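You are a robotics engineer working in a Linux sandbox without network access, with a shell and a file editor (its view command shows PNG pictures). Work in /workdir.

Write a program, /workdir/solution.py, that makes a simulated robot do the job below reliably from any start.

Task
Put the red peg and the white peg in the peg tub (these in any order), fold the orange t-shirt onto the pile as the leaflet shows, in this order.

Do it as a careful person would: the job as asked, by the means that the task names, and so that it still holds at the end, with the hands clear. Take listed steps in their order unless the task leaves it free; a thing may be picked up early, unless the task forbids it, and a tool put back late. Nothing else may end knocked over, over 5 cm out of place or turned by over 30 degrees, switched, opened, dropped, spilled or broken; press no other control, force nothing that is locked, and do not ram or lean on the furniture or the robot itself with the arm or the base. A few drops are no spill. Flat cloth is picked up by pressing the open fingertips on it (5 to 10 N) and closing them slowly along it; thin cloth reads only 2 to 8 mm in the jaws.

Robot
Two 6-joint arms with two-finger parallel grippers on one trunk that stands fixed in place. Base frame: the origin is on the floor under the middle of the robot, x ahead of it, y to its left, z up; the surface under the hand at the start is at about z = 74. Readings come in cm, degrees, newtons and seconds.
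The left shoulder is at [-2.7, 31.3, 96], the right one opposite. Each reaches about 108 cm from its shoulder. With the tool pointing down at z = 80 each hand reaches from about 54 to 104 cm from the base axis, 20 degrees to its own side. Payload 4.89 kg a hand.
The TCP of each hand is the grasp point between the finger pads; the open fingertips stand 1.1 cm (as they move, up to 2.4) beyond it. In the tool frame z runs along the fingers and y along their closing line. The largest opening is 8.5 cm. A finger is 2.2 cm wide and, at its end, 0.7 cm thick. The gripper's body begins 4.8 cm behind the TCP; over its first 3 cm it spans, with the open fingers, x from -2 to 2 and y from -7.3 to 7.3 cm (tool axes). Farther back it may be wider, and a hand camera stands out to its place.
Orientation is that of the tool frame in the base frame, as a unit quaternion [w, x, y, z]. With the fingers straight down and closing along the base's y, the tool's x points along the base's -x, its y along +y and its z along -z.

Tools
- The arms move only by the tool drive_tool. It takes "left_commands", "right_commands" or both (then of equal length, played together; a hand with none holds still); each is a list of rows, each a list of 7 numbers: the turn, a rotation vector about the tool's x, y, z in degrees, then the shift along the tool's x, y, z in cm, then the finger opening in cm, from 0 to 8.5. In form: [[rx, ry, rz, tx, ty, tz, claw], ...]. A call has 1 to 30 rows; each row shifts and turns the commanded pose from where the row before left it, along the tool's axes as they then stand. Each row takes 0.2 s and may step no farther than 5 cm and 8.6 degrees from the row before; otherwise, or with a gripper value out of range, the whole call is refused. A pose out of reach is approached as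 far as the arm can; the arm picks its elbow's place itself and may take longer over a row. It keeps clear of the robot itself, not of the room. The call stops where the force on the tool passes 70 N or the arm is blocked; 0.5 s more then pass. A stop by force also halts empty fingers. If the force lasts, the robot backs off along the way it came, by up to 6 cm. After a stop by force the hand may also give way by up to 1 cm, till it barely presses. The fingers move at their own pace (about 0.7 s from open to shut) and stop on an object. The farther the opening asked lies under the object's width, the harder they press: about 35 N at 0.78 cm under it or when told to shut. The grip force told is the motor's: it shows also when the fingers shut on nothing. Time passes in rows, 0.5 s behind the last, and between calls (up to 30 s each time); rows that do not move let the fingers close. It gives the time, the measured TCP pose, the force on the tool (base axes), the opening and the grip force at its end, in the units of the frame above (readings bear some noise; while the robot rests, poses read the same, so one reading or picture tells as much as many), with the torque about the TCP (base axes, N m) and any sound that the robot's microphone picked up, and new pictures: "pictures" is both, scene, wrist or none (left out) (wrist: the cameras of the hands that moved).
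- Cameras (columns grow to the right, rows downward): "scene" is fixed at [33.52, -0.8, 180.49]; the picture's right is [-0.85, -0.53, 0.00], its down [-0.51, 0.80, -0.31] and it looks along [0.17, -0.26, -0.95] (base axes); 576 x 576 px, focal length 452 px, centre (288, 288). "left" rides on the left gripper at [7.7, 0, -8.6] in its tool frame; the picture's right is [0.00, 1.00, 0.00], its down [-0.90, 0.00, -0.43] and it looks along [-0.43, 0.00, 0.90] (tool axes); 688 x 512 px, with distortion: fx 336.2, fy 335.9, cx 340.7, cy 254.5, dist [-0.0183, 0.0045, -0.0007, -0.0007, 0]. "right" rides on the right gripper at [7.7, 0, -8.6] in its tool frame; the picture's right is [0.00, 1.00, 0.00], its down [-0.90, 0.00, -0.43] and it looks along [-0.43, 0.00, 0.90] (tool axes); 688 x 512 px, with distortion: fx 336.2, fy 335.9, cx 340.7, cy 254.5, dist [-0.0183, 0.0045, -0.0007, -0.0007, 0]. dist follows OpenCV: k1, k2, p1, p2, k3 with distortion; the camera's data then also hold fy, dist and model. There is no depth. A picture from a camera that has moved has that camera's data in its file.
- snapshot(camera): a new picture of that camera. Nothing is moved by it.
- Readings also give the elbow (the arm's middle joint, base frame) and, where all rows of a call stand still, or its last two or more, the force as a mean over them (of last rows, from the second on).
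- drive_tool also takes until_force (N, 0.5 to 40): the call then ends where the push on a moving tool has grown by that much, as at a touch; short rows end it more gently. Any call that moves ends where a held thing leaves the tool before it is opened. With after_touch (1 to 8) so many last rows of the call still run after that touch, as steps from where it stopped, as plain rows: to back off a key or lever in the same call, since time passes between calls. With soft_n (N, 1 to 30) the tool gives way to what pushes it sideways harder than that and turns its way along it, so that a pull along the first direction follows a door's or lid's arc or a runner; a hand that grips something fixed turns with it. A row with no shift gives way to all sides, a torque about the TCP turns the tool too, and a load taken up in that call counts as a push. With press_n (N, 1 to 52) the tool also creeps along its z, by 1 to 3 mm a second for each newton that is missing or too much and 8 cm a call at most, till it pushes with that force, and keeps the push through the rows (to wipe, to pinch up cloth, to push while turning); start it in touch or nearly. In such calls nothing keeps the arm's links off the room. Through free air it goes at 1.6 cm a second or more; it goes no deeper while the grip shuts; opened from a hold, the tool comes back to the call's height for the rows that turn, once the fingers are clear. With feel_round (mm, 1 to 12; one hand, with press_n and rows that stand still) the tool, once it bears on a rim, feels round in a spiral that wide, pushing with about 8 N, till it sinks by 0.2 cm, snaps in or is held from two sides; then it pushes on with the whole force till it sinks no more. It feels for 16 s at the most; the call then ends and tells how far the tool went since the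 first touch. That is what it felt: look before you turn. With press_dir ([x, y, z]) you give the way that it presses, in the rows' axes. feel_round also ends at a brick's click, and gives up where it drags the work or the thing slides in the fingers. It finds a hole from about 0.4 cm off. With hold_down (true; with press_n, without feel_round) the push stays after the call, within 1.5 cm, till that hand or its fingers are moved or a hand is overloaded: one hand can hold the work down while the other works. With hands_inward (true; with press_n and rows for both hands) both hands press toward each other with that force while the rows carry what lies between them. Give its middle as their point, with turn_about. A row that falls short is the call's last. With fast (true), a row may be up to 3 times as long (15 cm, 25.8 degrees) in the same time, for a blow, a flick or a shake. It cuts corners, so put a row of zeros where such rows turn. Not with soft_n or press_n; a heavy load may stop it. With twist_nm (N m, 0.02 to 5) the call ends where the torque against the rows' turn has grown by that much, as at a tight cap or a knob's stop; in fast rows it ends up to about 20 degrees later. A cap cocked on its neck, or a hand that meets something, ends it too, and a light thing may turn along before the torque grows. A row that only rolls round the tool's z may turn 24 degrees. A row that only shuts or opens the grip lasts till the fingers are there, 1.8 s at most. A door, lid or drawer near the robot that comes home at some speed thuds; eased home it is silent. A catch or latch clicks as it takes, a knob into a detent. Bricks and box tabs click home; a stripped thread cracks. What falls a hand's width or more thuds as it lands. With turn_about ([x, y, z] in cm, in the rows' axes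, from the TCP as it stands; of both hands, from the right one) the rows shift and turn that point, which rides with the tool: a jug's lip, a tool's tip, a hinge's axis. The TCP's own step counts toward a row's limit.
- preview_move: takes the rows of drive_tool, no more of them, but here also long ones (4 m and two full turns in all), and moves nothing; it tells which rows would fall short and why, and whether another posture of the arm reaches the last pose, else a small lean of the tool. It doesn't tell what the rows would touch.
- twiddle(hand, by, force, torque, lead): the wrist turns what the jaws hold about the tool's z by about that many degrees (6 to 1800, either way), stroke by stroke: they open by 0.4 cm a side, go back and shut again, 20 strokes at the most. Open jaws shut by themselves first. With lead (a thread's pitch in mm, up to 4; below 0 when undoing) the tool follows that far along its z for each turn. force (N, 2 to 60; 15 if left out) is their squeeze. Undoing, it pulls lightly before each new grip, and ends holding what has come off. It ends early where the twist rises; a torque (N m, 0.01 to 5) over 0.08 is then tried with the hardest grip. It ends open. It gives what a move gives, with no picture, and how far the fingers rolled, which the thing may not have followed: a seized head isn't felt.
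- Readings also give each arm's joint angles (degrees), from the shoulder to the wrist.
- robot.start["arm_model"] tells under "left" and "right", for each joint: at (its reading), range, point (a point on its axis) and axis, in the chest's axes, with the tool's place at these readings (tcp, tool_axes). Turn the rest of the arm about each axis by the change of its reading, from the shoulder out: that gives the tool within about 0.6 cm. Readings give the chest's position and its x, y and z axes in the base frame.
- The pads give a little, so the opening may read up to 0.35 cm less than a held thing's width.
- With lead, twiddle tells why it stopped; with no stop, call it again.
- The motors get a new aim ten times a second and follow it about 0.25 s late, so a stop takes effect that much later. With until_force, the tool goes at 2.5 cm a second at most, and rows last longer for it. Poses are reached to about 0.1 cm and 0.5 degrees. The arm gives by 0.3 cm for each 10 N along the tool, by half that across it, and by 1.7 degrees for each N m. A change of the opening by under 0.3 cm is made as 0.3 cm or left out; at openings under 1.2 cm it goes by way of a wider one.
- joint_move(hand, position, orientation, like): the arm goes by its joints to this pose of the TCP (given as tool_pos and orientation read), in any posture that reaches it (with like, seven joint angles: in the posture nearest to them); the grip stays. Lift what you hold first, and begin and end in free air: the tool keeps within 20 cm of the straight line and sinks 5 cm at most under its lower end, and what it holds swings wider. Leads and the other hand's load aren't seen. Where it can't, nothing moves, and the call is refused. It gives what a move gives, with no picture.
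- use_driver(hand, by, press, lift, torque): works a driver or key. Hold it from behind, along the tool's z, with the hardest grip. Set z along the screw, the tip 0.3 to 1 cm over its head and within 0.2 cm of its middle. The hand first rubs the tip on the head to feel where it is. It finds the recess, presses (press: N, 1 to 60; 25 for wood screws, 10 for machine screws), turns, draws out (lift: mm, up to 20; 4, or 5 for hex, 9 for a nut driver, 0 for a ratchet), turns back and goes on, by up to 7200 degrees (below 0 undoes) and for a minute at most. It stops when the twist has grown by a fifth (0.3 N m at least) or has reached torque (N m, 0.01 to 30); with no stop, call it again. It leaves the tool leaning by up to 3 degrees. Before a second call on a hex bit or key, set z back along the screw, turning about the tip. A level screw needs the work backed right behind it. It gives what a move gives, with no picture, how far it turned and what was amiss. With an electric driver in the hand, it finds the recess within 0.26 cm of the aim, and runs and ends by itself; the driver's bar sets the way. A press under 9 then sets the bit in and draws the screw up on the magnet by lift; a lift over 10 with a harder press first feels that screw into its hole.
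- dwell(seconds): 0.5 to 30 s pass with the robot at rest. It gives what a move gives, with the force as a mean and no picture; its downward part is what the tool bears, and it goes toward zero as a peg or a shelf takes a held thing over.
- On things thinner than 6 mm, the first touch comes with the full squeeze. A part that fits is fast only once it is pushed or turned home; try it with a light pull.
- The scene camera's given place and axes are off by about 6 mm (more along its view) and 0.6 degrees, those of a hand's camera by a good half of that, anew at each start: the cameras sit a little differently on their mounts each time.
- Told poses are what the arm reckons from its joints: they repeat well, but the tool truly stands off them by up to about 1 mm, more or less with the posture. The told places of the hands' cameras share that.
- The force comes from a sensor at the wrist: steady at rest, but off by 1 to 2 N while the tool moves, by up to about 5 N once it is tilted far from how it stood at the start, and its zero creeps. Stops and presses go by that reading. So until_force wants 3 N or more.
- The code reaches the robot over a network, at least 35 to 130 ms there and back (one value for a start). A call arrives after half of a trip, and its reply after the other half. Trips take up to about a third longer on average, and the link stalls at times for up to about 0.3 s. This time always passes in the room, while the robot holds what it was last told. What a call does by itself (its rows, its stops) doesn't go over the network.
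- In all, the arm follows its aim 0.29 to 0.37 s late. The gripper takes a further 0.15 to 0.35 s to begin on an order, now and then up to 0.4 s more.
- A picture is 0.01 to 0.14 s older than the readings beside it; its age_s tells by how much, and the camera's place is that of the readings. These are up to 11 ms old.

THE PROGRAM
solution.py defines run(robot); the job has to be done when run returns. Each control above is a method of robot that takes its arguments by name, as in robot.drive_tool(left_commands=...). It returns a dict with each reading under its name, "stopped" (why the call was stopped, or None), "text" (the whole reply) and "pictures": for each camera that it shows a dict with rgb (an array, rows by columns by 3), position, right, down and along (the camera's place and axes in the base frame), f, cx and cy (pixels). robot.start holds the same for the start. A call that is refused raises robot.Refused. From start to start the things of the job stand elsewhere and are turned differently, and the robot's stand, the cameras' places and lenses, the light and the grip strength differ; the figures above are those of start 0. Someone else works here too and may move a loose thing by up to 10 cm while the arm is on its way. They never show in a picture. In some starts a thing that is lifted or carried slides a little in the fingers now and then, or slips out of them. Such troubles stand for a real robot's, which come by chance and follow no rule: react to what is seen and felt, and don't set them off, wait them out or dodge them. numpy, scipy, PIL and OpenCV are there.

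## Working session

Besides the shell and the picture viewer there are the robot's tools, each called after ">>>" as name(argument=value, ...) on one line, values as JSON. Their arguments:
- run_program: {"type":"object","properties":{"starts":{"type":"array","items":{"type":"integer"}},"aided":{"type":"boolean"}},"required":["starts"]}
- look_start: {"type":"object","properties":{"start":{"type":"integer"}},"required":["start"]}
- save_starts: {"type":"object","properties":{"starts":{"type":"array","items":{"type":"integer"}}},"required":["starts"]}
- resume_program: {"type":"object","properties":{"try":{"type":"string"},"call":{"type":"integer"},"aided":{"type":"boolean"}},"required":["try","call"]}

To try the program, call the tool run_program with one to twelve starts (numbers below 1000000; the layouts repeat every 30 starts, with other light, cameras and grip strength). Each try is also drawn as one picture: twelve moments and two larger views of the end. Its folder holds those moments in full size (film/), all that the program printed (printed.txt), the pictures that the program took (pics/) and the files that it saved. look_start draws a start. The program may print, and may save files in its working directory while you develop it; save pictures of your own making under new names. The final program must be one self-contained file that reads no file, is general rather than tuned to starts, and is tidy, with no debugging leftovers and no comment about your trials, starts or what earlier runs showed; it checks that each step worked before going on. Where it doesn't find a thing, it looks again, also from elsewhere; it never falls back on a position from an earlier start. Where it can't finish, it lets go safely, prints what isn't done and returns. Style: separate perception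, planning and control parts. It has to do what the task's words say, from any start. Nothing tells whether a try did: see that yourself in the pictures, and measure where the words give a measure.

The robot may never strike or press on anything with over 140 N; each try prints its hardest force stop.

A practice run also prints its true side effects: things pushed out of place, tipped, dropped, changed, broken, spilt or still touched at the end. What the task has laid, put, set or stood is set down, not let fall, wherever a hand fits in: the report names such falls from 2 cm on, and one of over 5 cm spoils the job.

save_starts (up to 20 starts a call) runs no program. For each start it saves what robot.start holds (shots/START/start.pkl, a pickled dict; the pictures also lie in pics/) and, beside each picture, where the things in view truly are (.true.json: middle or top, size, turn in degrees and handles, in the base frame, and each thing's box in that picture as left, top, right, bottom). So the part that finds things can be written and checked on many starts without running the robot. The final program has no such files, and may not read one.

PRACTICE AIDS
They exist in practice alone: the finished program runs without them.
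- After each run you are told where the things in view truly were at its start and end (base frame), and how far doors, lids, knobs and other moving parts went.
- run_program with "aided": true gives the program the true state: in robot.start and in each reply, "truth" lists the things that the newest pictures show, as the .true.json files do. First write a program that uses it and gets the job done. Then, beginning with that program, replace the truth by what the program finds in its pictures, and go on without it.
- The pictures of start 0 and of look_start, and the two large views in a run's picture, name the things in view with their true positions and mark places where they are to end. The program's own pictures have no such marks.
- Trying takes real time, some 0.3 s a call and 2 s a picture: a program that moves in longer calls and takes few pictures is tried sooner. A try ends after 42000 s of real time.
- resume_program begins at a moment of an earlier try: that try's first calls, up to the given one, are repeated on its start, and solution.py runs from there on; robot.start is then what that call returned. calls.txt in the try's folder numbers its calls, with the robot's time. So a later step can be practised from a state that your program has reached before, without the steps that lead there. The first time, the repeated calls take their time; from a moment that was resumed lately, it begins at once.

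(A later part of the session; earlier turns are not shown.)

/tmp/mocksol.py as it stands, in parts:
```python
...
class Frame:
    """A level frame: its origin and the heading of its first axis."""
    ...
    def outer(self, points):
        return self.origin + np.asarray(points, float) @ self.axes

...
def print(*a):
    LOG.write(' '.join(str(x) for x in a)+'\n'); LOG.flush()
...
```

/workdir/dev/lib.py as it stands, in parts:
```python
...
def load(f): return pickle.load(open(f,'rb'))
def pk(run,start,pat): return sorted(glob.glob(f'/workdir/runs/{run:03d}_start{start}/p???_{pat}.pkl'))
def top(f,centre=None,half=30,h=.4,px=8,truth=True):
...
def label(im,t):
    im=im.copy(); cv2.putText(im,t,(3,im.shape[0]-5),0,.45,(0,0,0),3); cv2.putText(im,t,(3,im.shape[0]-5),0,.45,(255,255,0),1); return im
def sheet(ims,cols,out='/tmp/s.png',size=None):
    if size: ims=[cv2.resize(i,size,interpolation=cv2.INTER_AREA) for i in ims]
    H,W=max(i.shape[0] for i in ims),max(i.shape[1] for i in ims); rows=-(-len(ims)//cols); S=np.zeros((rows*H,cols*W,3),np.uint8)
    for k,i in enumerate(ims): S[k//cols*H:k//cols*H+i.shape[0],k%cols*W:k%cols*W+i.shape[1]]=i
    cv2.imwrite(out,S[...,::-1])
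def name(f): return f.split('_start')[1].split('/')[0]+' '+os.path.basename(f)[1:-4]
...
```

View /tmp/s.png

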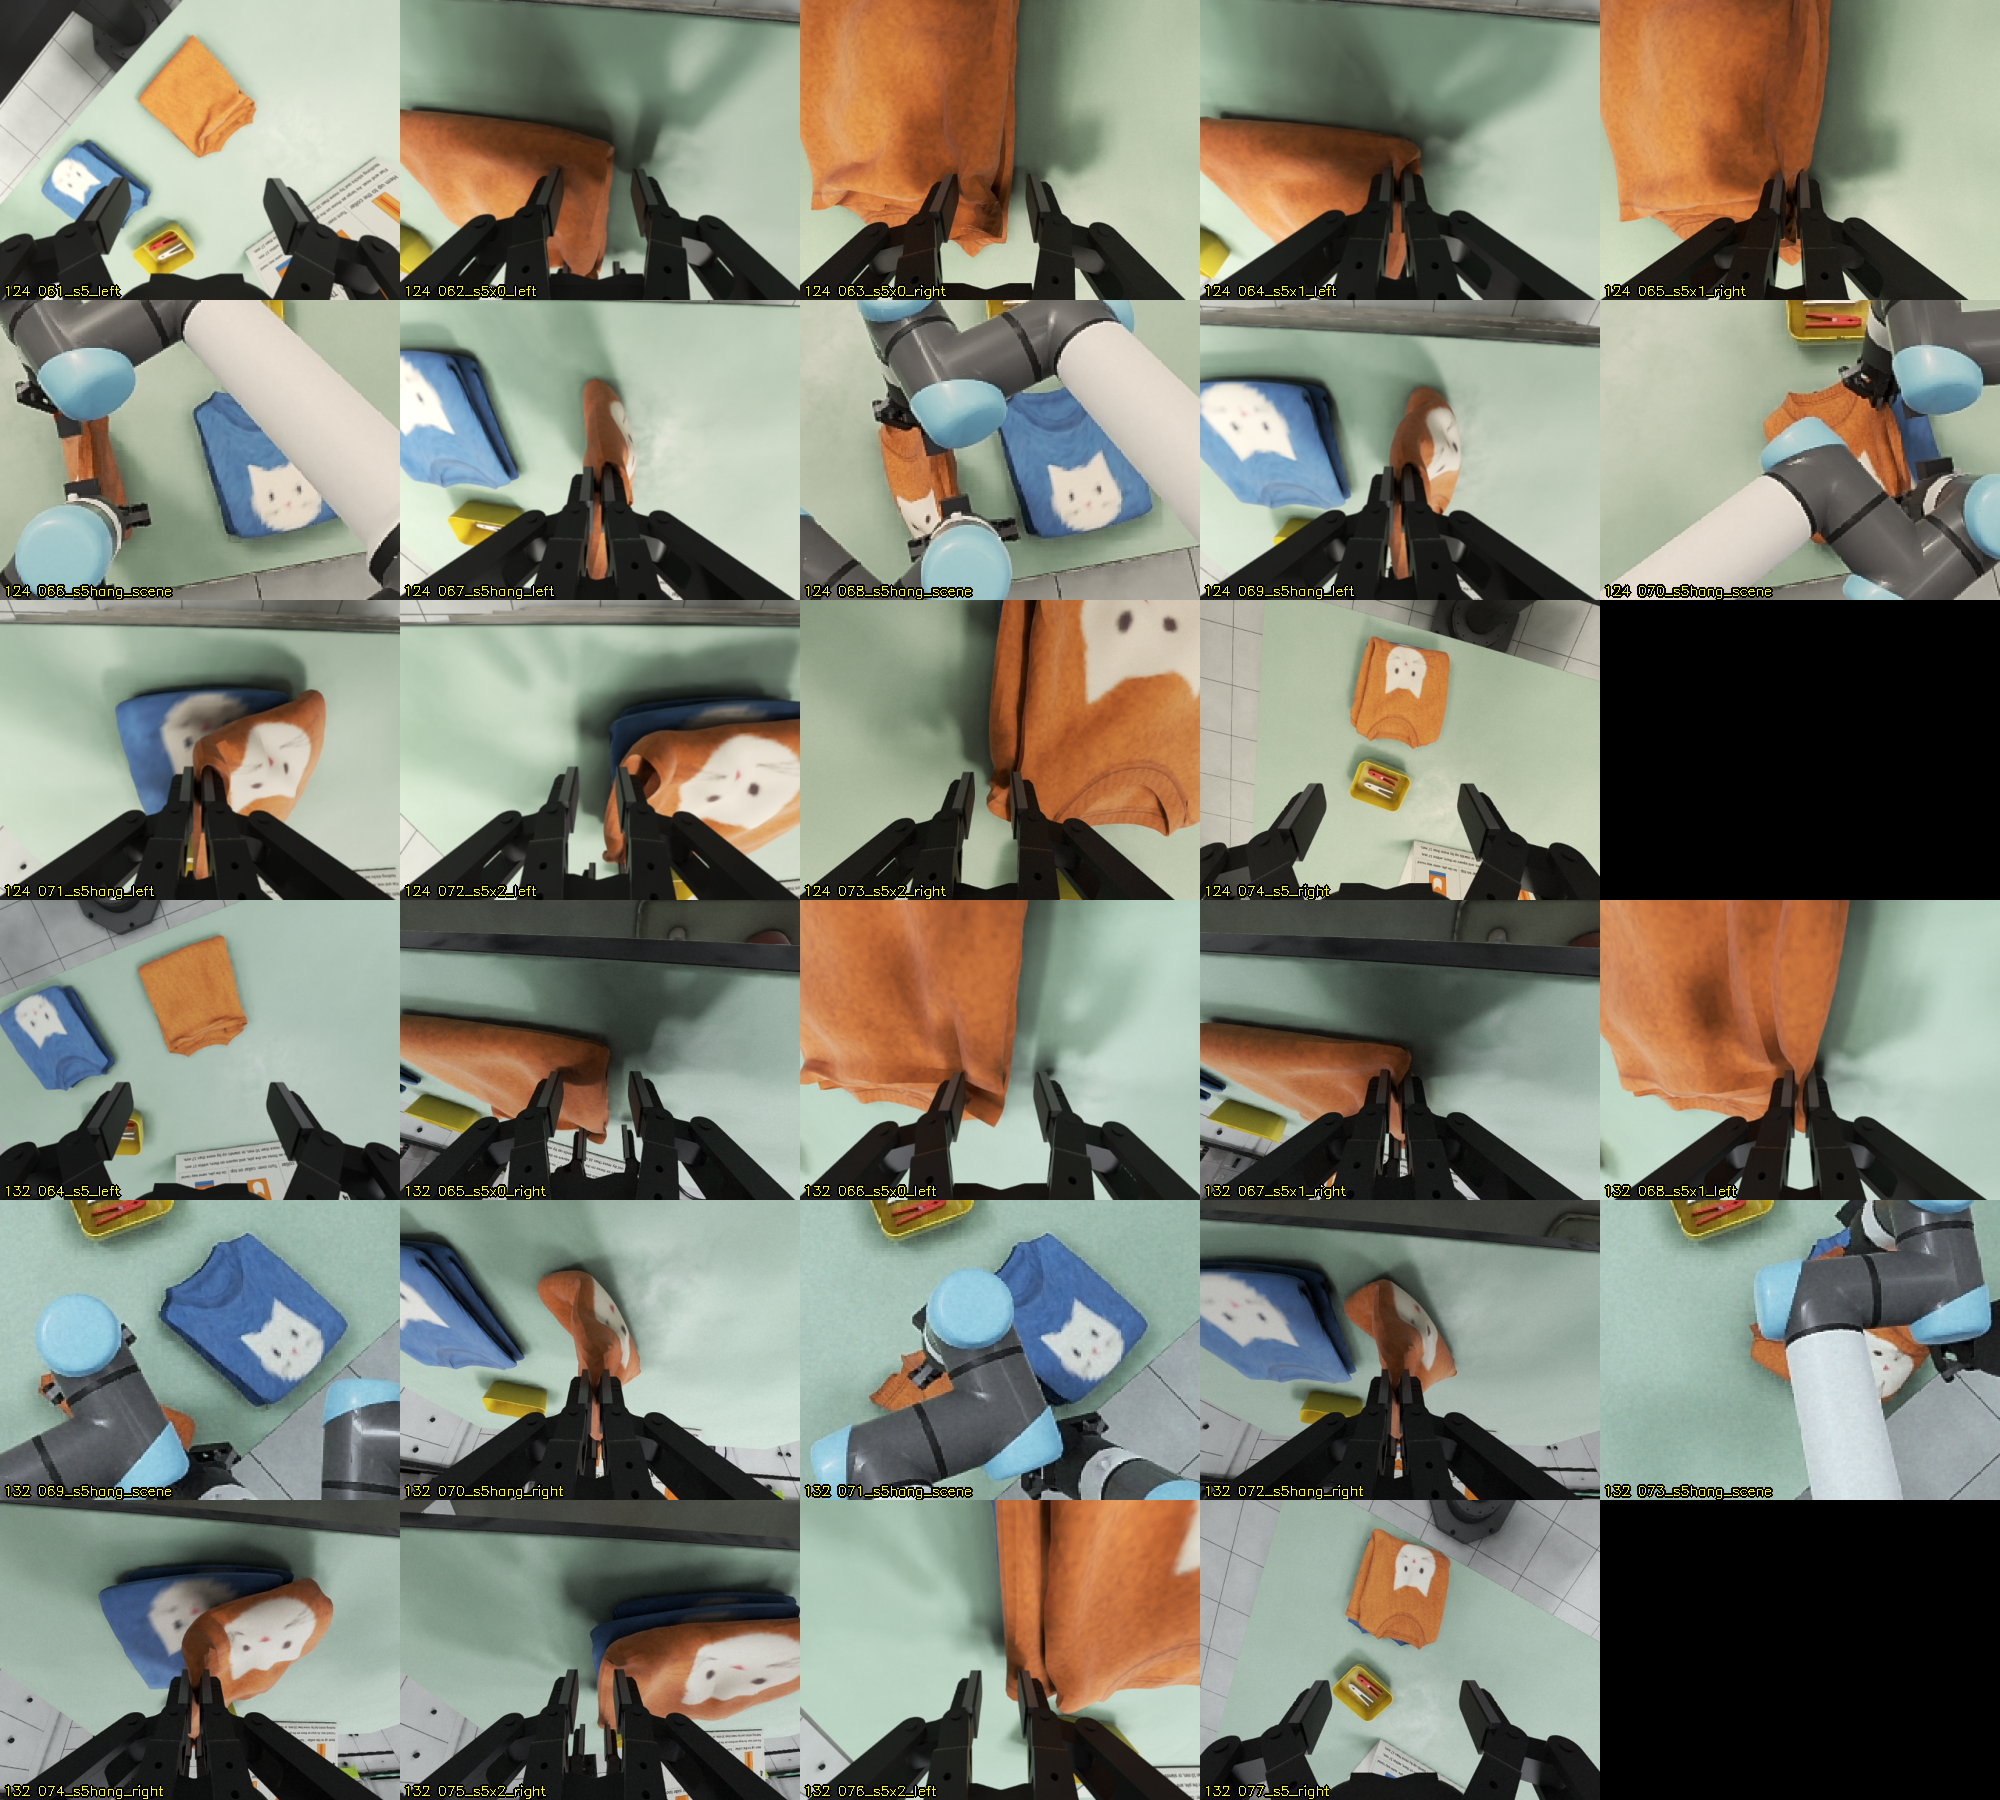

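```bash
cd /workdir; cat > /tmp/a.py <<'E'
from lib import *
ims=[]
for s in (124,132,134,126):
    fs=pk(12,s,'s5_*'); 
    for f in (fs[-2],fs[-1]):
        p=load(f); T=p['truth']['orange t-shirt']; c=T['centre'][:2]
        on=T['centre'][2]>3
        if on: c=p['truth']['pile']['centre'][:2]
        im=top(f,centre=c,half=17,px=12,h=5.6 if on else 1.3)
        if on:
            P=p['truth']['pile']; F=Frame(np.array(c),P['yaw']+90)
            q=F.outer(np.array([[1,1],[1,-1],[-1,-1],[-1,1]])*[11.45,9.45]); 
            cv2.polylines(im,[np.int32([[(c[1]+17-b)*12,(c[0]+17-a)*12] for a,b in q])],True,(255,255,255),1)
            print(s,{k:np.round(v,1) for k,v in T.items() if k not in('name','box')},P)
        ims.append(label(im,name(f)))
sheet(ims,4)
E
dev/py /tmp/a.py; tail -30 runs/012_start124/printed.txt; sed -n 1,60p runs/012_start124/calls.txt | head -5
```

```text
124 {'centre': array([ 15. , -10.5,   5.4]), 'corners': array([[ 24.5, -20.6,   4.7],
       [ 23.4,   0.1,   4.5],
       [  4.4,  -3.5,   5.4],
       [  5.7, -19.5,   7.1]]), 'top_z': np.float64(81.8), 'own_corners': array([[ 24.8,  -5.4,   5.1],
       [ 26. , -16.6,   5.2],
       [ 16.8,  -4.7,   5.8],
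       [ 16.4, -11. ,   6. ]]), 'lies_open': np.float64(0.3), 'neck': array([ 25.7, -10.4,   4.3])} {'name': 'folded blue t-shirt', 'centre': array([ 15.60800691, -11.68027074,   3.1       ]), 'size': [18.9, 22.9, 2.1], 'yaw': np.float64(-86.0), 'tilt': 0, 'foot_top_z': [76.1, 78.2]}
132 {'centre': array([12.8, -9.9,  5.4]), 'corners': array([[ 23.1, -19.9,   5. ],
       [ 19.9,   2.4,   4.6],
       [  2.6,  -3.5,   4.2],
       [  4.6, -20.7,   5.9]]), 'top_z': np.float64(81.5), 'own_corners': array([[ 22.4,  -5.9,   5.1],
       [ 23.4, -13.8,   4.7],
       [ 14.8,  -6. ,   5. ],
       [ 14. ,  -6. ,   6.1]]), 'lies_open': np.float64(0.3), 'neck': array([23.2, -5.8,  5.3])} {'name': 'folded blue t-shirt', 'centre': array([ 14.71703068, -11.71541862,   3.1       ]), 'size': [18.9, 22.9, 2.1], 'yaw': np.float64(-80.0), 'tilt': 0, 'foot_top_z': [76.1, 78.2]}
134 {'centre': array([ 14.9, -11. ,   4.9]), 'corners': array([[ 26.3, -21.5,   4.2],
       [ 23.9,   1. ,   0.5],
       [  4.6,  -4.6,   4.3],
       [  7.5, -21.8,   7. ]]), 'top_z': np.float64(82.1), 'own_corners': array([[ 23.9,  -0.1,   0.2],
       [ 27.2, -14.6,   5.7],
       [ 16.1,  -6.3,   4.6],
       [ 13.1,  -2.5,   4.6]]), 'lies_open': np.float64(0.3), 'neck': array([ 25.6, -12.5,   5.2])} {'name': 'folded blue t-shirt', 'centre': array([ 15.76113208, -12.67001451,   3.1       ]), 'size': [18.9, 22.9, 2.1], 'yaw': np.float64(-82.0), 'tilt': 0, 'foot_top_z': [76.1, 78.2]}
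126 {'centre': array([15.1, -5.9,  5.3]), 'corners': array([[ 24.1, -14.8,   7.4],
       [ 27.6,   3.2,   2.6],
       [  6.3,   1.9,   2.5],
       [  6.4, -15.9,   6. ]]), 'top_z': np.float64(82.4), 'own_corners': array([[ 27.6,   2.4,   3.2],
       [ 24.3, -11.5,   4.5],
       [ 16.9,  -3.2,   5.3],
       [ 17.4,  -6.3,   6.3]]), 'lies_open': np.float64(0.3), 'neck': array([24.3, -5.5,  4.3])} {'name': 'folded blue t-shirt', 'centre': array([15.52366888, -8.67627693,  3.1       ]), 'size': [18.9, 22.9, 2.1], 'yaw': np.float64(-89.0), 'tilt': 0, 'foot_top_z': [76.1, 78.2]}
1 0.4 s preview_move
2 4.7 s drive_tool
3 4.8 s snapshot
4 5.2 s preview_move
5 9.1 s drive_tool
```

View /tmp/s.png

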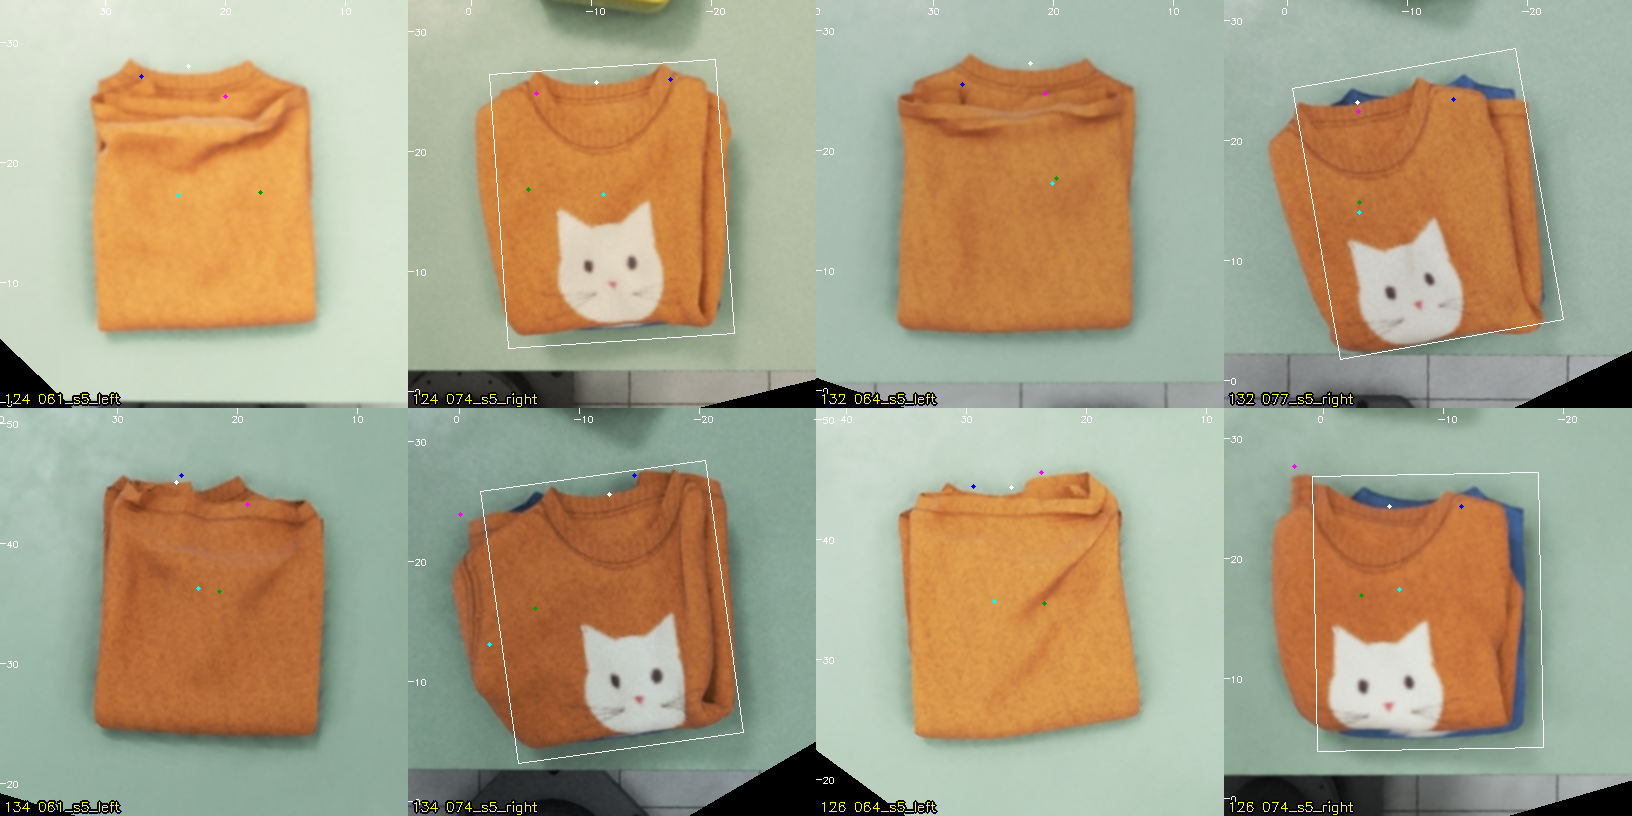

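```bash
cd /workdir; for s in 120 121 124 126 130 132 134 137 145 149; do echo == $s $(grep LAYOUT runs/012_start$s/log.txt | cut -c1-200); grep -B0 -E "press_n" runs/012_start$s/log.txt | sed -E 's/real=[0-9]+ //; s/F=\[[^]]*\]//g' | awk '{print}' | tail -5 | cut -c1-200; done; for s in 120 121 122 124 126 130 132 134 137 140 145 149; do grep -B12 "not between" runs/012_start$s/log.txt | grep -E "PEG|STOP|not betw" | cut -c1-200;  grep -A14 "not between" runs/012_start$s/log.txt | grep PEG; done
```

```text
== 120 LAYOUT 0 {} frame 0.0 arms [[-19.4, 82.9], [-19.4, -1.1]]
  t=143.5 n=9 {'press_n': 7}  l:[11.1, 40.9, 0.3, -93.0, 0.2, -0.1] w=0.32  r:[9.8, 14.5, 0.2, 87.1, -0.3, -12.2] w=0.28 
--
  t=183.1 n=9 {'press_n': 7}  l:[3.1, 42.2, 0.3, -90.2, 0.3, -0.2] w=0.48  r:[2.9, 14.4, 0.2, 90.1, 0.3, -27.9] w=0.52 
--
  t=217.8 n=9 {'press_n': 7}  l:[3.2, 42.2, 0.3, -90.9, 0.2, -0.4] w=0.4  r:[2.7, 14.2, 0.1, 89.1, 0.0, -27.7] w=0.24 
== 121 LAYOUT 1 {'scoop': 0, 'out': 15, 'jerk': 1, 'up': 'd'} frame -45.5 arms [[-56.1, -15.1], [3.8, -74.0]]
  t=260.8 n=9 {'press_n': 7}  l:[27.9, 37.5, 0.1, 2.5, 28.7, -4.1] w=0.27 
--
  t=283.8 n=9 {'press_n': 7}  l:[0.6, 21.6, 0.4, 47.4, 3.7, -3.2] w=0.44  r:[1.5, 6.5, 0.3, 137.8, 0.5, 6.7] w=0.31 
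--
  t=319.6 n=9 {'press_n': 7}  l:[19.5, 25.3, 0.5, -7.0, 2.5, -14.2] w=0.37 
== 124 LAYOUT 4 {'two': 1, 'out': 5, 'scoop': 0, 'upscoop': 0, 'sidewipe': 1, 'jerk': 1} frame 0.0 arms [[-25.3, 62.2], [-25.3, -21.8]]
  t=203.5 n=9 {'press_n': 7}  l:[1.9, 37.2, 0.2, -0.5, -3.7, -5.1] w=0.23  r:[30.9, 45.0, 0.1, -0.6, 4.6, -4.8] w=0.29 
--
  t=231.0 n=9 {'press_n': 7}  l:[-0.2, 30.0, 0.4, -91.4, 5.4, -0.6] w=0.35  r:[0.1, 16.6, 0.3, 88.3, 5.6, 8.3] w=0.32 
--
  t=284.9 n=9 {'press_n': 7}  l:[9.2, 29.7, 0.6, 4.2, 13.4, -13.2] w=0.49  r:[22.1, 29.6, 0.6, 0.9, -15.9, -14.3] w=0.72 
== 126 LAYOUT 6 {'shares': (0,), 'tilt': 22, 'up': 'd', 'upscoop': 0, 'far': 24} frame 0.0 arms [[-19.8, 65.5], [-19.8, -18.5]]
  t=223.9 n=9 {'press_n': 7}  l:[3.2, 39.8, 0.1, 1.3, -11.5, -5.9] w=0.29  r:[31.8, 46.9, 0.2, 1.1, 0.4, -5.2] w=0.32 
--
  t=256.6 n=9 {'press_n': 7}  l:[2.1, 33.5, 0.2, 45.1, 6.6, -0.9] w=0.35  r:[2.3, 18.3, 0.3, 135.5, 1.2, 6.7] w=0.32 
--
  t=297.5 n=9 {'press_n': 7}  r:[34.4, 31.3, 0.7, 6.0, 2.9, -22.2] w=0.61 
== 130 LAYOUT 10 {'inset': 4.2, 'open': 5.6, 'deep': 3.0} frame -0.5 arms [[-55.1, 47.0], [-54.4, -37.0]]
  t=234.8 n=9 {'press_n': 7}  r:[3.6, 38.0, 0.1, -0.4, 28.1, -5.5] w=0.32  l:[34.3, 45.2, 0.2, -0.9, 20.0, -5.3] w=0.23 
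--
  t=265.1 n=9 {'press_n': 7}  l:[4.2, 31.5, 0.5, -93.0, 5.3, -0.1] w=0.49  r:[3.0, 16.9, 0.4, 87.1, 5.1, -0.2] w=0.36 
--
  t=310.0 n=9 {'press_n': 7}  r:[15.5, 28.8, 0.6, 11.6, 38.2, -6.2] w=0.72 
== 132 LAYOUT 12 {'two': 1, 'out': 5, 'apex': 12.5, 'sidewipe': 1, 'jerk': 1} frame 0.0 arms [[-44.6, 44.8], [-44.6, -39.2]]
  t=219.5 n=9 {'press_n': 7}  r:[3.4, 37.4, 0.1, 0.1, 16.2, -5.3] w=0.27  l:[32.0, 44.3, 0.2, -0.3, 4.1, -5.1] w=0.27 
--
  t=248.4 n=9 {'press_n': 7}  l:[2.7, 30.8, 0.5, -90.4, 4.9, 0.1] w=0.27  r:[2.6, 16.7, 0.3, 89.9, 5.3, -0.0] w=0.31 
--
  t=305.5 n=9 {'press_n': 7}  r:[8.4, 29.6, 0.6, -0.8, 28.1, -14.3] w=0.71  l:[21.8, 29.3, 0.8, 2.1, 0.7, -13.9] w=0.61 
== 134 LAYOUT 14 {'two': 1, 'out': 5, 'carry': 1, 'shares': (0,), 'up': 'd', 'sidewipe': 1, 'jerk': 1} frame 0.0 arms [[-34.2, 42.4], [-34.2, -41.6]]
  t=211.2 n=9 {'press_n': 7}  r:[3.4, 37.1, 0.2, 0.6, 4.2, -4.9] w=0.6  l:[34.0, 42.4, 0.1, -0.2, 4.0, -5.2] w=0.8 
--
  t=241.2 n=9 {'press_n': 7}  l:[3.4, 28.9, 0.2, 44.0, -1.8, -9.1] w=0.36  r:[3.8, 16.1, 0.3, 134.1, 3.6, 3.3] w=0.28 
--
  t=286.5 n=9 {'press_n': 7}  r:[27.7, 28.5, 0.8, 7.5, 33.6, -9.5] w=0.48  l:[39.6, 27.9, 0.5, -2.4, -8.3, -13.6] w=0.8 
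== 137 LAYOUT 17 {'apex': 12.5, 'tilt': 8, 'scoop': 0, 'sidewipe': 1} frame 0.0 arms [[-19.8, 30.6], [-19.8, -53.4]]
  t=156.2 n=9 {'press_n': 7}  l:[12.3, 34.6, 0.2, 87.8, -0.5, -15.8] w=0.24  r:[11.2, 7.9, 0.2, 87.7, 0.4, 0.1] w=0.63 
--
  t=200.7 n=9 {'press_n': 7}  l:[2.5, 35.6, 0.2, 77.1, -7.4, -31.1] w=0.57  r:[3.6, 8.0, 0.2, 91.9, 0.3, 4.1] w=0.45 
--
  t=244.5 n=9 {'press_n': 7}  l:[2.8, 36.2, 0.2, 92.0, 0.7, -35.8] w=0.69  r:[3.6, 9.0, 0.2, 92.0, -0.2, 4.1] w=0.45 
== 145 LAYOUT 25 {'apex': 17, 'tilt': 22, 'sidewipe': 1, 'far': 24, 'upscoop': 0} frame -45.0 arms [[-65.6, -16.9], [-6.2, -76.3]]
  t=279.3 n=9 {'press_n': 7}  l:[-1.6, 21.3, -3.3, -90.8, 4.9, 3.8] w=0.0  r:[-1.3, 5.0, -3.8, 89.3, 5.2, 8.0] w=0.0 
--
  t=304.3 n=9 {'press_n': 7}  l:[-1.1, 21.4, -1.4, -91.0, 4.9, -0.1] w=0.0  r:[-1.1, 4.4, -1.7, 89.2, 5.1, 3.8] w=0.0 
--
  t=334.3 n=9 {'press_n': 7}  l:[19.7, 20.6, 0.3, 7.5, 22.8, -19.0] w=0.42 
== 149 LAYOUT 29 {'tilt': 8, 'apex': 13, 'sidewipe': 1} frame -45.0 arms [[-56.0, -8.7], [3.4, -68.1]]
  t=273.7 n=9 {'press_n': 7}  l:[27.6, 45.3, 0.2, 2.4, 32.3, -3.6] w=0.28 
--
  t=300.0 n=9 {'press_n': 7}  l:[1.7, 32.5, 0.4, -89.5, 4.9, -0.1] w=0.21  r:[1.3, 17.9, 0.2, 90.0, 4.7, 12.6] w=0.66 
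--
  t=335.2 n=9 {'press_n': 7}  l:[18.4, 31.8, 0.8, -0.9, 0.2, -7.8] w=0.73 
PEG red [11.3, -8.1] 288.0 4.2 true [11.7, -8.0, 5.0] -74.0
stowing the pegs: the peg is not between the fingers
PEG red [21.3, -9.1] 298.0 4.2 true [21.6, -8.7, 5.0] -61.0
PEG white [24.4, -11.3] 266.0 4.2 true [24.4, -11.3, 5.0] -93.0
stowing the pegs: the peg is not between the fingers
PEG white [28.8, -11.9] 262.0 4.2 true [28.9, -11.7, 5.0] -96.0
PEG white [19.2, -9.3] 262.0 4.2 true [19.0, -9.7, 5.0] -98.0
  t=30.6 real=157 n=2 {'until_force': 5} STOP stopped in row 2 (left hand): the force on the tool changed by as much as was asked; the commanded pose now lies on the row's line, as far along as the to
stowing the pegs: the peg is not between the fingers
PEG white [23.6, -7.7] 264.0 4.2 true [23.6, -7.9, 5.0] -96.0
PEG white [17.3, -12.2] 264.0 4.2 true [17.5, -12.5, 5.0] -95.5
stowing the pegs: the peg is not between the fingers
PEG white [21.3, -14.6] 272.0 4.2 true [21.6, -14.8, 5.0] -87.5
PEG red [11.6, -9.2] 288.0 4.2 true [11.4, -8.7, 5.0] -74.0
stowing the pegs: the peg is not between the fingers
PEG red [16.8, -15.0] 288.0 4.2 true [16.7, -14.7, 5.0] -74.0
```

```bash
cd /workdir; for s in 121 145 149 124 132 134 126 130; do echo == $s; grep -E -A2 "^MEAS" runs/012_start$s/log.txt | grep -v '^--' | cut -c1-150 | paste - - - | sed 's/\s\+/ /g' ; grep "plan s3" runs/012_start$s/log.txt | cut -c1-150; done
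```

```text
== 121
MEAS s3 [-0.1, 25.6] 1.5 len 44.0 left [15.5, 16.0, 16.3, 16.2, 16.1, 16.2, 16.4, 20.9, 21.8, 18.7, 9.2] right [-16.0, -16.1, -16.2, -16.1, -16.2, -16.5, -18.6, -22.9, -22.4, -17.5, -8.6]
MEAS s3 [-1.1, 13.8] 5.3 len 43.3 left [16.0, 16.1, 16.1, 16.3, 16.0, 16.0, 20.0, 22.5, 24.3, 17.5, 6.7] right [-10.9, -10.7, -10.8, -10.8, -10.8, -10.9, -10.9, -11.7, -12.5, -12.8, -7.3]
MEAS s3 [-1.3, 13.8] 5.5 len 43.4 left [15.9, 16.0, 16.2, 16.2, 16.0, 16.0, 19.6, 22.5, 24.3, 17.7, 7.3] right [-10.8, -10.8, -11.0, -11.0, -10.9, -11.1, -11.1, -11.7, -12.1, -12.1, -7.8]
MEAS s3 [-1.1, 13.7] 4.4 len 43.7 left [15.9, 16.0, 16.2, 16.1, 16.0, 16.1, 19.8, 22.7, 24.4, 18.1, 8.1] right [-10.7, -10.6, -10.9, -10.8, -10.9, -11.0, -11.1, -11.4, -11.7, -11.8, -8.1]
MEAS s3 [-1.0, 14.0] 3.1 len 43.6 left [15.5, 15.7, 16.1, 16.1, 16.1, 16.3, 20.7, 23.4, 24.2, 18.2, 8.4] right [-10.9, -10.7, -10.9, -10.8, -10.8, -10.8, -10.8, -11.0, -11.2, -11.4, -8.0]
MEAS s3 [-1.6, 14.7] 2.5 len 43.9 left [9.3, 9.7, 10.1, 10.3, 10.8, 12.0, 19.6, 22.7, 18.7, 15.9, 8.9] right [-11.0, -10.5, -10.9, -10.9, -10.8, -10.8, -10.8, -11.2, -11.5, -11.5, -8.5]
MEAS s3 [-1.7, 14.7] 2.4 len 43.7 left [9.4, 9.9, 10.5, 11.1, 11.4, 11.2, 10.6, 10.3, 9.7, 9.1, 8.4] right [-11.0, -10.6, -10.9, -10.9, -10.9, -10.8, -10.8, -11.0, -11.3, -11.5, -8.4]
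MEAS s4 [-1.6, 14.5] 2.6 len 43.8 left [9.4, 10.0, 10.7, 11.3, 11.5, 11.3, 10.7, 10.4, 9.8, 9.2, 8.4] right [-10.8, -10.6, -10.8, -10.8, -10.7, -10.7, -10.7, -11.1, -11.3, -11.4, -8.4]
MEAS s4 [6.6, 17.1] -7.3 len 22.2 left [11.4, 11.3, 11.2, 10.9, 10.8] right [-11.5, -11.4, -11.1, -10.9, -10.8]
MEAS s5 [6.7, 17.1] -7.2 len 22.2 left [11.4, 11.4, 11.1, 10.9, 10.9] right [-11.5, -11.4, -11.1, -11.0, -10.8]
MEAS s5 [9.1, -8.6] -3.6 len 17.1 left [11.0, 11.5, 11.5, 11.5] right [-8.0, -11.6, -11.6, -10.9]
   plan s3 2.5 cost 17.7 pen 13.2 {'l': [2.5, 10.5, 271.5], 'r': [31.8, 4.4, 271.5]} 1.1s
   plan s3 2.5 cost 5.2 pen 0 {'l': [37.7, 5.4, 275.3]} 0.3s
   plan s3 2.5 cost 4.8 pen 0 {'l': [36.4, 6.1, 275.5]} 0.4s
   plan s3 2.5 cost 41.7 pen 40 {'l': [0.4, 29.0, 93.1]} 2.2s
   plan s3 2.5 cost 7.5 pen 0 {'l': [27.4, 37.7, 92.5]} 0.3s
== 145
MEAS s3 [-0.2, 24.1] -2.9 len 42.6 left [15.9, 15.7, 15.9, 15.9, 15.9, 15.7, 17.1, 21.9, 21.5, 15.5] right [-16.1, -15.3, -15.5, -15.9, -15.9, -15.9, -16.7, -17.7, -18.1, -14.9]
MEAS s3 [-1.4, 12.4] -0.8 len 42.2 left [15.8, 15.8, 15.9, 15.9, 15.8, 15.8, 20.3, 24.0, 22.0, 14.9] right [-9.8, -10.2, -10.3, -10.5, -10.4, -10.4, -10.1, -10.5, -10.4, -9.7]
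MEAS s3 [-1.4, 12.8] -2.2 len 42.0 left [15.6, 15.6, 15.7, 15.9, 15.9, 16.0, 21.0, 24.7, 21.7, 14.4] right [-10.2, -10.4, -10.5, -10.3, -10.4, -10.2, -9.9, -9.9, -10.0, -9.2]
MEAS s3 [-1.8, 12.8] -0.2 len 42.0 left [10.2, 10.6, 11.0, 11.6, 12.1, 12.5, 19.7, 21.9, 18.3, 13.1] right [-10.4, -10.2, -10.4, -10.4, -10.3, -10.3, -10.3, -10.5, -10.7, -10.1]
MEAS s3 [-1.8, 12.8] -0.3 len 41.6 left [10.2, 10.8, 11.4, 11.9, 11.9, 11.5, 11.3, 11.2, 10.6, 9.4] right [-10.4, -10.2, -10.4, -10.3, -10.3, -10.3, -10.3, -10.4, -10.6, -9.8]
MEAS s4 [-1.9, 13.5] -0.7 len 41.7 left [9.5, 10.2, 10.8, 11.3, 11.3, 11.0, 10.8, 10.7, 10.1, 9.0] right [-11.1, -10.8, -11.0, -10.9, -10.9, -10.8, -10.8, -10.9, -11.1, -10.4]
MEAS s4 [-1.5, 13.6] -1.0 len 40.9 left [9.6, 10.5, 11.0, 11.2, 11.5, 11.0, 10.9, 10.7, 10.0, 8.7] right [-11.4, -10.9, -11.0, -11.0, -11.1, -10.8, -10.8, -10.9, -11.0, -10.1]
MEAS s4 [-1.4, 13.4] -0.7 len 40.1 left [10.0, 10.4, 10.9, 11.1, 11.2, 11.0, 10.9, 10.5, 9.6, 8.2] right [-11.2, -10.8, -10.9, -10.9, -11.0, -10.8, -10.7, -10.9, -10.8, -7.8]
MEAS s5 [-1.4, 13.0] 1.1 len 40.3 left [10.1, 10.7, 11.0, 11.1, 11.0, 10.7, 10.5, 10.2, 9.1, 7.6] right [-10.9, -10.8, -10.8, -11.1, -11.2, -11.1, -11.3, -11.6, -11.5, -8.6]
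MEAS s5 [2.0, -4.4] -22.4 len 27.8 left [3.4, 5.6, 6.4, 8.9, 11.1, 11.8, 14.0] right [-3.6, -5.5, -7.5, -9.0, -10.8, -9.6, 8.0]
   plan s3 2.5 cost 19.6 pen 13.1 {'l': [1.2, 8.7, 267.1], 'r': [33.6, 5.0, 267.1]} 0.9s
   plan s3 2.5 cost 41.9 pen 40 {'l': [1.4, 27.6, 87.8]} 2.1s
   plan s3 2.5 cost 23.4 pen 0 {'l': [26.9, 34.3, 89.8]} 0.7s
== 149
MEAS s3 [0.0, 24.3] 2.6 len 42.4 left [15.8, 15.7, 15.7, 15.7, 15.7, 15.7, 16.9, 21.2, 20.2, 16.0] right [-15.6, -15.8, -15.8, -15.7, -15.5, -15.7, -19.9, -22.3, -20.8, -16.0]
MEAS s3 [-0.4, 23.8] 2.7 len 42.3 left [15.7, 15.8, 15.6, 15.6, 15.6, 15.8, 17.4, 21.4, 20.3, 15.7] right [-8.3, -8.7, -8.9, -8.9, -8.8, -9.0, -9.2, -9.4, -9.6, -9.6]
MEAS s3 [-0.3, 24.1] 1.5 len 42.2 left [15.7, 15.6, 15.7, 15.8, 15.9, 16.0, 17.9, 21.8, 20.7, 16.0] right [-8.5, -8.8, -8.9, -8.8, -8.9, -8.8, -8.9, -9.1, -9.2, -9.1]
MEAS s3 [-0.6, 24.0] 2.4 len 42.3 left [9.6, 10.6, 10.6, 11.1, 11.5, 13.1, 17.1, 20.8, 19.2, 14.2] right [-8.5, -8.8, -9.0, -8.8, -8.7, -8.9, -9.1, -9.3, -9.6, -9.6]
MEAS s3 [-0.7, 24.1] 1.2 len 42.1 left [9.7, 10.9, 11.4, 11.5, 11.6, 11.7, 11.3, 11.0, 10.9, 10.6] right [-8.7, -9.0, -8.8, -8.9, -8.8, -8.9, -9.0, -9.2, -9.5, -9.4]
MEAS s4 [-0.7, 25.7] 0.2 len 42.2 left [8.5, 9.4, 10.0, 10.4, 10.6, 10.6, 10.2, 10.0, 10.1, 9.7] right [-9.9, -10.2, -10.2, -10.2, -10.0, -10.0, -10.0, -10.3, -10.3, -10.3]
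MEAS s4 [5.7, 24.5] -1.2 len 23.9 left [10.4, 10.3, 10.6, 10.7, 9.8, 8.8] right [-10.2, -10.7, -10.4, -10.3, -9.8, -9.6]
MEAS s5 [5.7, 24.5] -1.1 len 23.9 left [10.4, 10.3, 10.4, 10.7, 9.7, 8.8] right [-10.2, -10.5, -10.4, -10.3, -9.9, -9.6]
MEAS s5 [4.7, -9.1] -1.8 len 22.0 left [9.7, 11.2, 11.5, 11.5, 11.6] right [-8.1, -10.6, -12.1, -11.4, -8.0]
   plan s3 2.5 cost 12.1 pen 0 {'l': [2.9, 9.6, 272.6], 'r': [32.2, 3.9, 272.6]} 8.8s
   plan s3 2.5 cost 41.9 pen 40 {'l': [1.5, 39.1, 91.5]} 3.1s
   plan s3 2.5 cost 8.6 pen 0 {'l': [26.9, 45.4, 92.4]} 0.5s
== 124
MEAS s3 [0.3, 23.3] -0.9 len 42.9 left [16.1, 15.9, 15.8, 15.9, 15.9, 16.0, 17.4, 23.1, 20.9, 15.8] right [-15.9, -16.1, -16.0, -16.0, -15.9, -15.8, -19.0, -20.5, -19.9, -16.2]
MEAS s3 [-0.4, 22.2] 0.4 len 43.4 left [16.0, 15.9, 15.9, 15.9, 15.8, 16.0, 17.6, 22.5, 21.7, 16.5, 7.5] right [-8.7, -9.1, -9.1, -9.1, -9.2, -9.2, -9.2, -9.5, -9.7, -9.7, -6.5]
MEAS s3 [-0.4, 22.4] -0.5 len 43.3 left [15.7, 15.8, 15.8, 15.9, 16.1, 16.1, 18.0, 23.2, 21.8, 16.7, 7.5] right [-8.9, -9.0, -9.2, -9.2, -9.1, -9.1, -9.0, -9.0, -9.4, -9.3, -6.1]
MEAS s3 [-1.1, 23.4] -1.1 len 43.4 left [8.7, 8.8, 8.9, 8.7, 8.4, 8.5, 8.4, 8.5, 8.5, 8.4, 8.1] right [-8.9, -9.2, -9.2, -9.1, -9.2, -9.1, -8.8, -9.0, -9.3, -9.2, -6.5]
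MEAS s4 [-1.0, 23.2] -1.5 len 43.4 left [8.9, 9.0, 9.1, 9.0, 8.9, 8.8, 8.7, 8.8, 8.7, 8.6, 8.5] right [-8.8, -9.1, -9.0, -8.9, -8.9, -8.8, -8.7, -8.8, -8.9, -8.8, -6.7]
MEAS s4 [6.3, 21.7] 0.9 len 22.2 left [9.0, 9.1, 9.1, 8.8, 9.1] right [-9.0, -9.1, -8.9, -9.0, -8.9]
MEAS s5 [6.3, 21.7] 0.9 len 22.2 left [9.0, 9.1, 9.1, 8.8, 9.1] right [-9.0, -9.1, -8.9, -9.0, -8.9]
MEAS s5 [5.4, -11.8] 3.5 len 21.6 left [9.1, 9.6, 10.2, 10.5, 10.3] right [-9.0, -9.6, -10.1, -10.3, -10.4]
   plan s3 2.5 cost 3.6 pen 0 {'l': [2.3, 8.1, 269.1], 'r': [31.5, 2.8, 269.1]} 1.2s
   plan s3 2.5 cost 4.4 pen 0 {'l': [2.0, 37.3, 89.5], 'r': [30.8, 45.0, 89.5]} 1.4s
== 132
MEAS s3 [1.1, 24.0] -1.7 len 42.3 left [15.8, 15.7, 15.8, 15.7, 15.6, 15.7, 17.5, 22.4, 20.7, 16.2] right [-16.1, -15.7, -15.6, -15.7, -15.6, -15.5, -17.2, -19.4, -19.1, -16.4]
MEAS s3 [1.1, 22.7] -0.0 len 42.4 left [15.7, 15.7, 15.7, 15.7, 15.7, 15.7, 17.3, 22.3, 21.1, 17.1] right [-8.3, -8.5, -8.7, -8.7, -8.7, -8.5, -8.3, -8.3, -8.5, -8.7]
MEAS s3 [0.9, 22.9] -0.1 len 42.6 left [15.5, 15.7, 15.7, 15.5, 15.5, 15.5, 16.9, 21.9, 21.1, 17.3] right [-8.5, -8.7, -8.7, -8.9, -8.7, -8.5, -8.3, -8.5, -8.7, -8.7]
MEAS s3 [0.2, 23.1] 0.1 len 43.2 left [9.6, 10.1, 10.1, 10.3, 10.1, 9.9, 9.9, 9.7, 9.7, 9.5, 7.3] right [-8.6, -8.7, -8.9, -8.7, -8.7, -8.7, -8.5, -8.7, -8.9, -9.1, -7.1]
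MEAS s4 [0.2, 23.9] -0.4 len 43.2 left [8.7, 9.4, 9.4, 9.6, 9.4, 9.3, 9.3, 9.1, 9.0, 8.8, 6.8] right [-9.5, -9.5, -9.6, -9.4, -9.4, -9.3, -9.1, -9.3, -9.5, -9.6, -7.4]
MEAS s4 [5.0, 23.3] -1.0 len 22.6 left [9.6, 9.6, 9.5, 9.4, 9.8] right [-9.6, -9.6, -9.3, -9.4, -9.6]
MEAS s5 [5.0, 23.3] -0.9 len 22.7 left [9.6, 9.6, 9.5, 9.4, 9.8] right [-9.6, -9.6, -9.3, -9.4, -9.6]
MEAS s5 [3.8, -12.7] 12.0 len 21.2 left [8.8, 9.8, 10.2, 10.6, 10.8] right [-9.0, -9.7, -10.1, -10.6, -10.3]
   plan s3 2.5 cost 3.8 pen 0 {'r': [2.9, 8.7, 268.3], 'l': [31.9, 4.4, 268.3]} 2.5s
   plan s3 2.5 cost 5.9 pen 0 {'r': [3.1, 37.6, 89.9], 'l': [31.9, 44.4, 89.9]} 1.4s
== 134
MEAS s3 [1.5, 23.4] -0.4 len 42.8 left [16.0, 15.8, 15.8, 15.8, 15.7, 15.9, 17.9, 20.0, 20.6, 16.8] right [-16.2, -15.8, -15.8, -15.8, -15.5, -15.3, -19.5, -21.6, -21.6, -15.8]
MEAS s3 [1.1, 21.9] 1.7 len 43.0 left [16.1, 15.8, 15.9, 15.7, 15.8, 15.9, 17.4, 20.0, 20.5, 17.4] right [-9.1, -9.4, -9.6, -9.7, -9.8, -9.7, -9.8, -10.2, -10.3, -10.6]
MEAS s3 [1.1, 22.3] 0.2 len 43.0 left [15.8, 15.6, 15.7, 15.7, 15.9, 16.1, 18.3, 20.7, 20.9, 17.1, 7.8] right [-9.4, -9.6, -9.7, -9.7, -9.7, -9.5, -9.5, -9.7, -9.7, -10.0, -4.8]
MEAS s3 [1.0, 23.1] 0.3 len 43.0 left [8.4, 8.4, 8.6, 8.3, 8.1, 7.9, 7.7, 7.9, 7.6, 7.6, 7.4] right [-9.4, -9.6, -9.6, -9.7, -9.7, -9.5, -9.7, -9.9, -10.2, -10.4, -5.2]
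MEAS s4 [1.0, 22.7] -1.0 len 43.0 left [8.9, 8.9, 9.2, 9.1, 8.9, 8.8, 8.7, 8.9, 8.8, 8.9, 8.7] right [-9.0, -9.1, -9.0, -8.9, -8.9, -8.6, -8.7, -8.9, -9.0, -9.1, -3.9]
MEAS s4 [24.2, 22.7] -2.5 len 21.1 left [9.4, 9.2, 9.0, 9.1, 9.3] right [-9.2, -9.3, -9.3, -9.1, -8.9]
MEAS s5 [24.2, 22.6] -2.3 len 21.2 left [9.4, 9.2, 9.0, 9.1, 9.3] right [-9.2, -9.2, -9.3, -9.1, -8.9]
MEAS s5 [5.6, -12.9] 8.6 len 21.2 left [9.0, 10.9, 11.3, 11.5, 9.4] right [-10.2, -10.9, -11.3, -11.5, -11.8]
   plan s3 2.5 cost 6.4 pen 0 {'l': [3.6, 7.9, 269.6], 'r': [33.7, 1.9, 269.6]} 1.2s
   plan s3 2.5 cost 4.9 pen 0 {'r': [3.3, 37.2, 90.2], 'l': [33.9, 42.5, 90.2]} 1.6s
== 126
MEAS s3 [1.5, 26.1] -0.2 len 43.0 left [16.0, 16.0, 16.0, 16.0, 16.0, 15.8, 18.1, 21.9, 20.9, 16.1] right [-15.8, -16.0, -16.0, -16.0, -15.8, -15.8, -20.2, -22.5, -21.9, -16.7]
MEAS s3 [1.4, 24.7] 1.5 len 42.8 left [16.0, 15.9, 16.0, 15.9, 16.0, 15.9, 18.2, 22.1, 21.0, 15.9] right [-8.6, -8.5, -8.6, -8.7, -8.6, -8.7, -8.6, -8.7, -8.6, -8.1]
MEAS s3 [1.3, 24.7] 1.4 len 42.8 left [16.1, 16.0, 16.1, 16.0, 16.1, 16.0, 18.1, 22.2, 21.1, 16.0] right [-8.7, -8.6, -8.7, -8.6, -8.7, -8.6, -8.5, -8.6, -8.5, -8.2]
MEAS s3 [0.8, 25.3] 0.8 len 43.2 left [9.6, 9.6, 9.5, 9.5, 9.6, 9.4, 9.3, 9.2, 9.4, 9.3, 7.5] right [-8.6, -8.4, -8.7, -8.5, -8.6, -8.7, -8.5, -8.6, -8.6, -8.1, -6.1]
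MEAS s4 [0.8, 25.8] 0.5 len 43.2 left [9.1, 9.1, 9.1, 9.0, 9.2, 8.9, 8.9, 8.9, 9.0, 9.0, 7.1] right [-9.1, -9.1, -9.2, -9.0, -9.0, -9.1, -8.9, -8.9, -9.0, -8.4, -6.7]
MEAS s4 [24.0, 24.7] 6.2 len 21.0 left [9.3, 9.2, 9.0, 9.0, 9.0] right [-9.3, -9.3, -9.1, -9.0, -9.2]
MEAS s5 [24.0, 24.7] 6.2 len 21.0 left [9.5, 9.2, 9.2, 9.0, 8.9] right [-9.3, -9.1, -9.1, -9.0, -9.2]
MEAS s5 [13.2, -6.2] 5.1 len 14.4 left [10.1, 9.9, 9.4] right [-10.4, -9.6, -9.5]
   plan s3 2.5 cost 3.0 pen 0 {'l': [3.7, 11.0, 269.8], 'r': [33.8, 3.6, 269.8]} 1.0s
   plan s3 2.5 cost 4.6 pen 0 {'l': [3.2, 40.0, 91.4], 'r': [31.8, 47.1, 91.4]} 1.0s
== 130
MEAS s3 [1.5, 24.1] -3.2 len 42.7 left [16.1, 16.1, 16.2, 16.2, 16.2, 16.0, 20.1, 23.3, 21.9, 14.9] right [-16.2, -16.3, -16.1, -16.1, -16.1, -15.8, -17.2, -20.0, -20.4, -16.1]
MEAS s3 [0.8, 23.3] -1.7 len 43.1 left [15.8, 16.2, 16.1, 16.2, 16.1, 16.0, 18.8, 22.1, 23.4, 16.7, 5.8] right [-9.4, -9.7, -9.7, -9.6, -9.5, -9.4, -9.3, -9.5, -9.4, -9.5, -5.4]
MEAS s3 [0.8, 23.0] -0.8 len 43.1 left [15.9, 16.1, 16.2, 16.2, 16.1, 15.9, 16.4, 21.6, 23.3, 17.1, 5.8] right [-9.1, -9.5, -9.6, -9.6, -9.5, -9.5, -9.6, -9.8, -9.9, -9.9, -5.6]
MEAS s3 [0.3, 24.4] -3.0 len 43.6 left [9.0, 9.3, 9.7, 9.5, 9.5, 9.3, 9.3, 9.5, 9.5, 9.7, 6.3] right [-9.4, -9.6, -9.6, -9.6, -9.6, -9.6, -9.6, -9.7, -9.7, -9.7, -6.3]
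MEAS s4 [0.4, 24.4] -3.2 len 43.6 left [9.0, 9.3, 9.7, 9.5, 9.5, 9.4, 9.4, 9.6, 9.6, 9.8, 6.4] right [-9.4, -9.6, -9.6, -9.6, -9.5, -9.5, -9.5, -9.7, -9.6, -9.6, -6.2]
MEAS s4 [4.1, 23.2] 1.8 len 21.7 left [9.6, 9.7, 9.7, 9.8, 9.9] right [-9.6, -9.6, -9.7, -9.6, -9.9]
MEAS s5 [4.1, 23.2] 1.7 len 21.7 left [9.6, 9.7, 9.7, 9.8, 9.9] right [-9.6, -9.6, -9.7, -9.8, -9.9]
MEAS s5 [2.9, -9.1] -1.8 len 19.5 left [8.9, 10.0, 10.6, 8.9, 0.4] right [-6.3, -11.0, -10.4, -9.3, -7.6]
   plan s3 2.5 cost 12.8 pen 0 {'r': [2.8, 8.6, 266.8], 'l': [33.1, 2.5, 266.8]} 2.1s
   plan s3 2.5 cost 12.8 pen 0 {'r': [3.2, 38.0, 89.2], 'l': [34.1, 45.3, 89.2]} 1.2s
```

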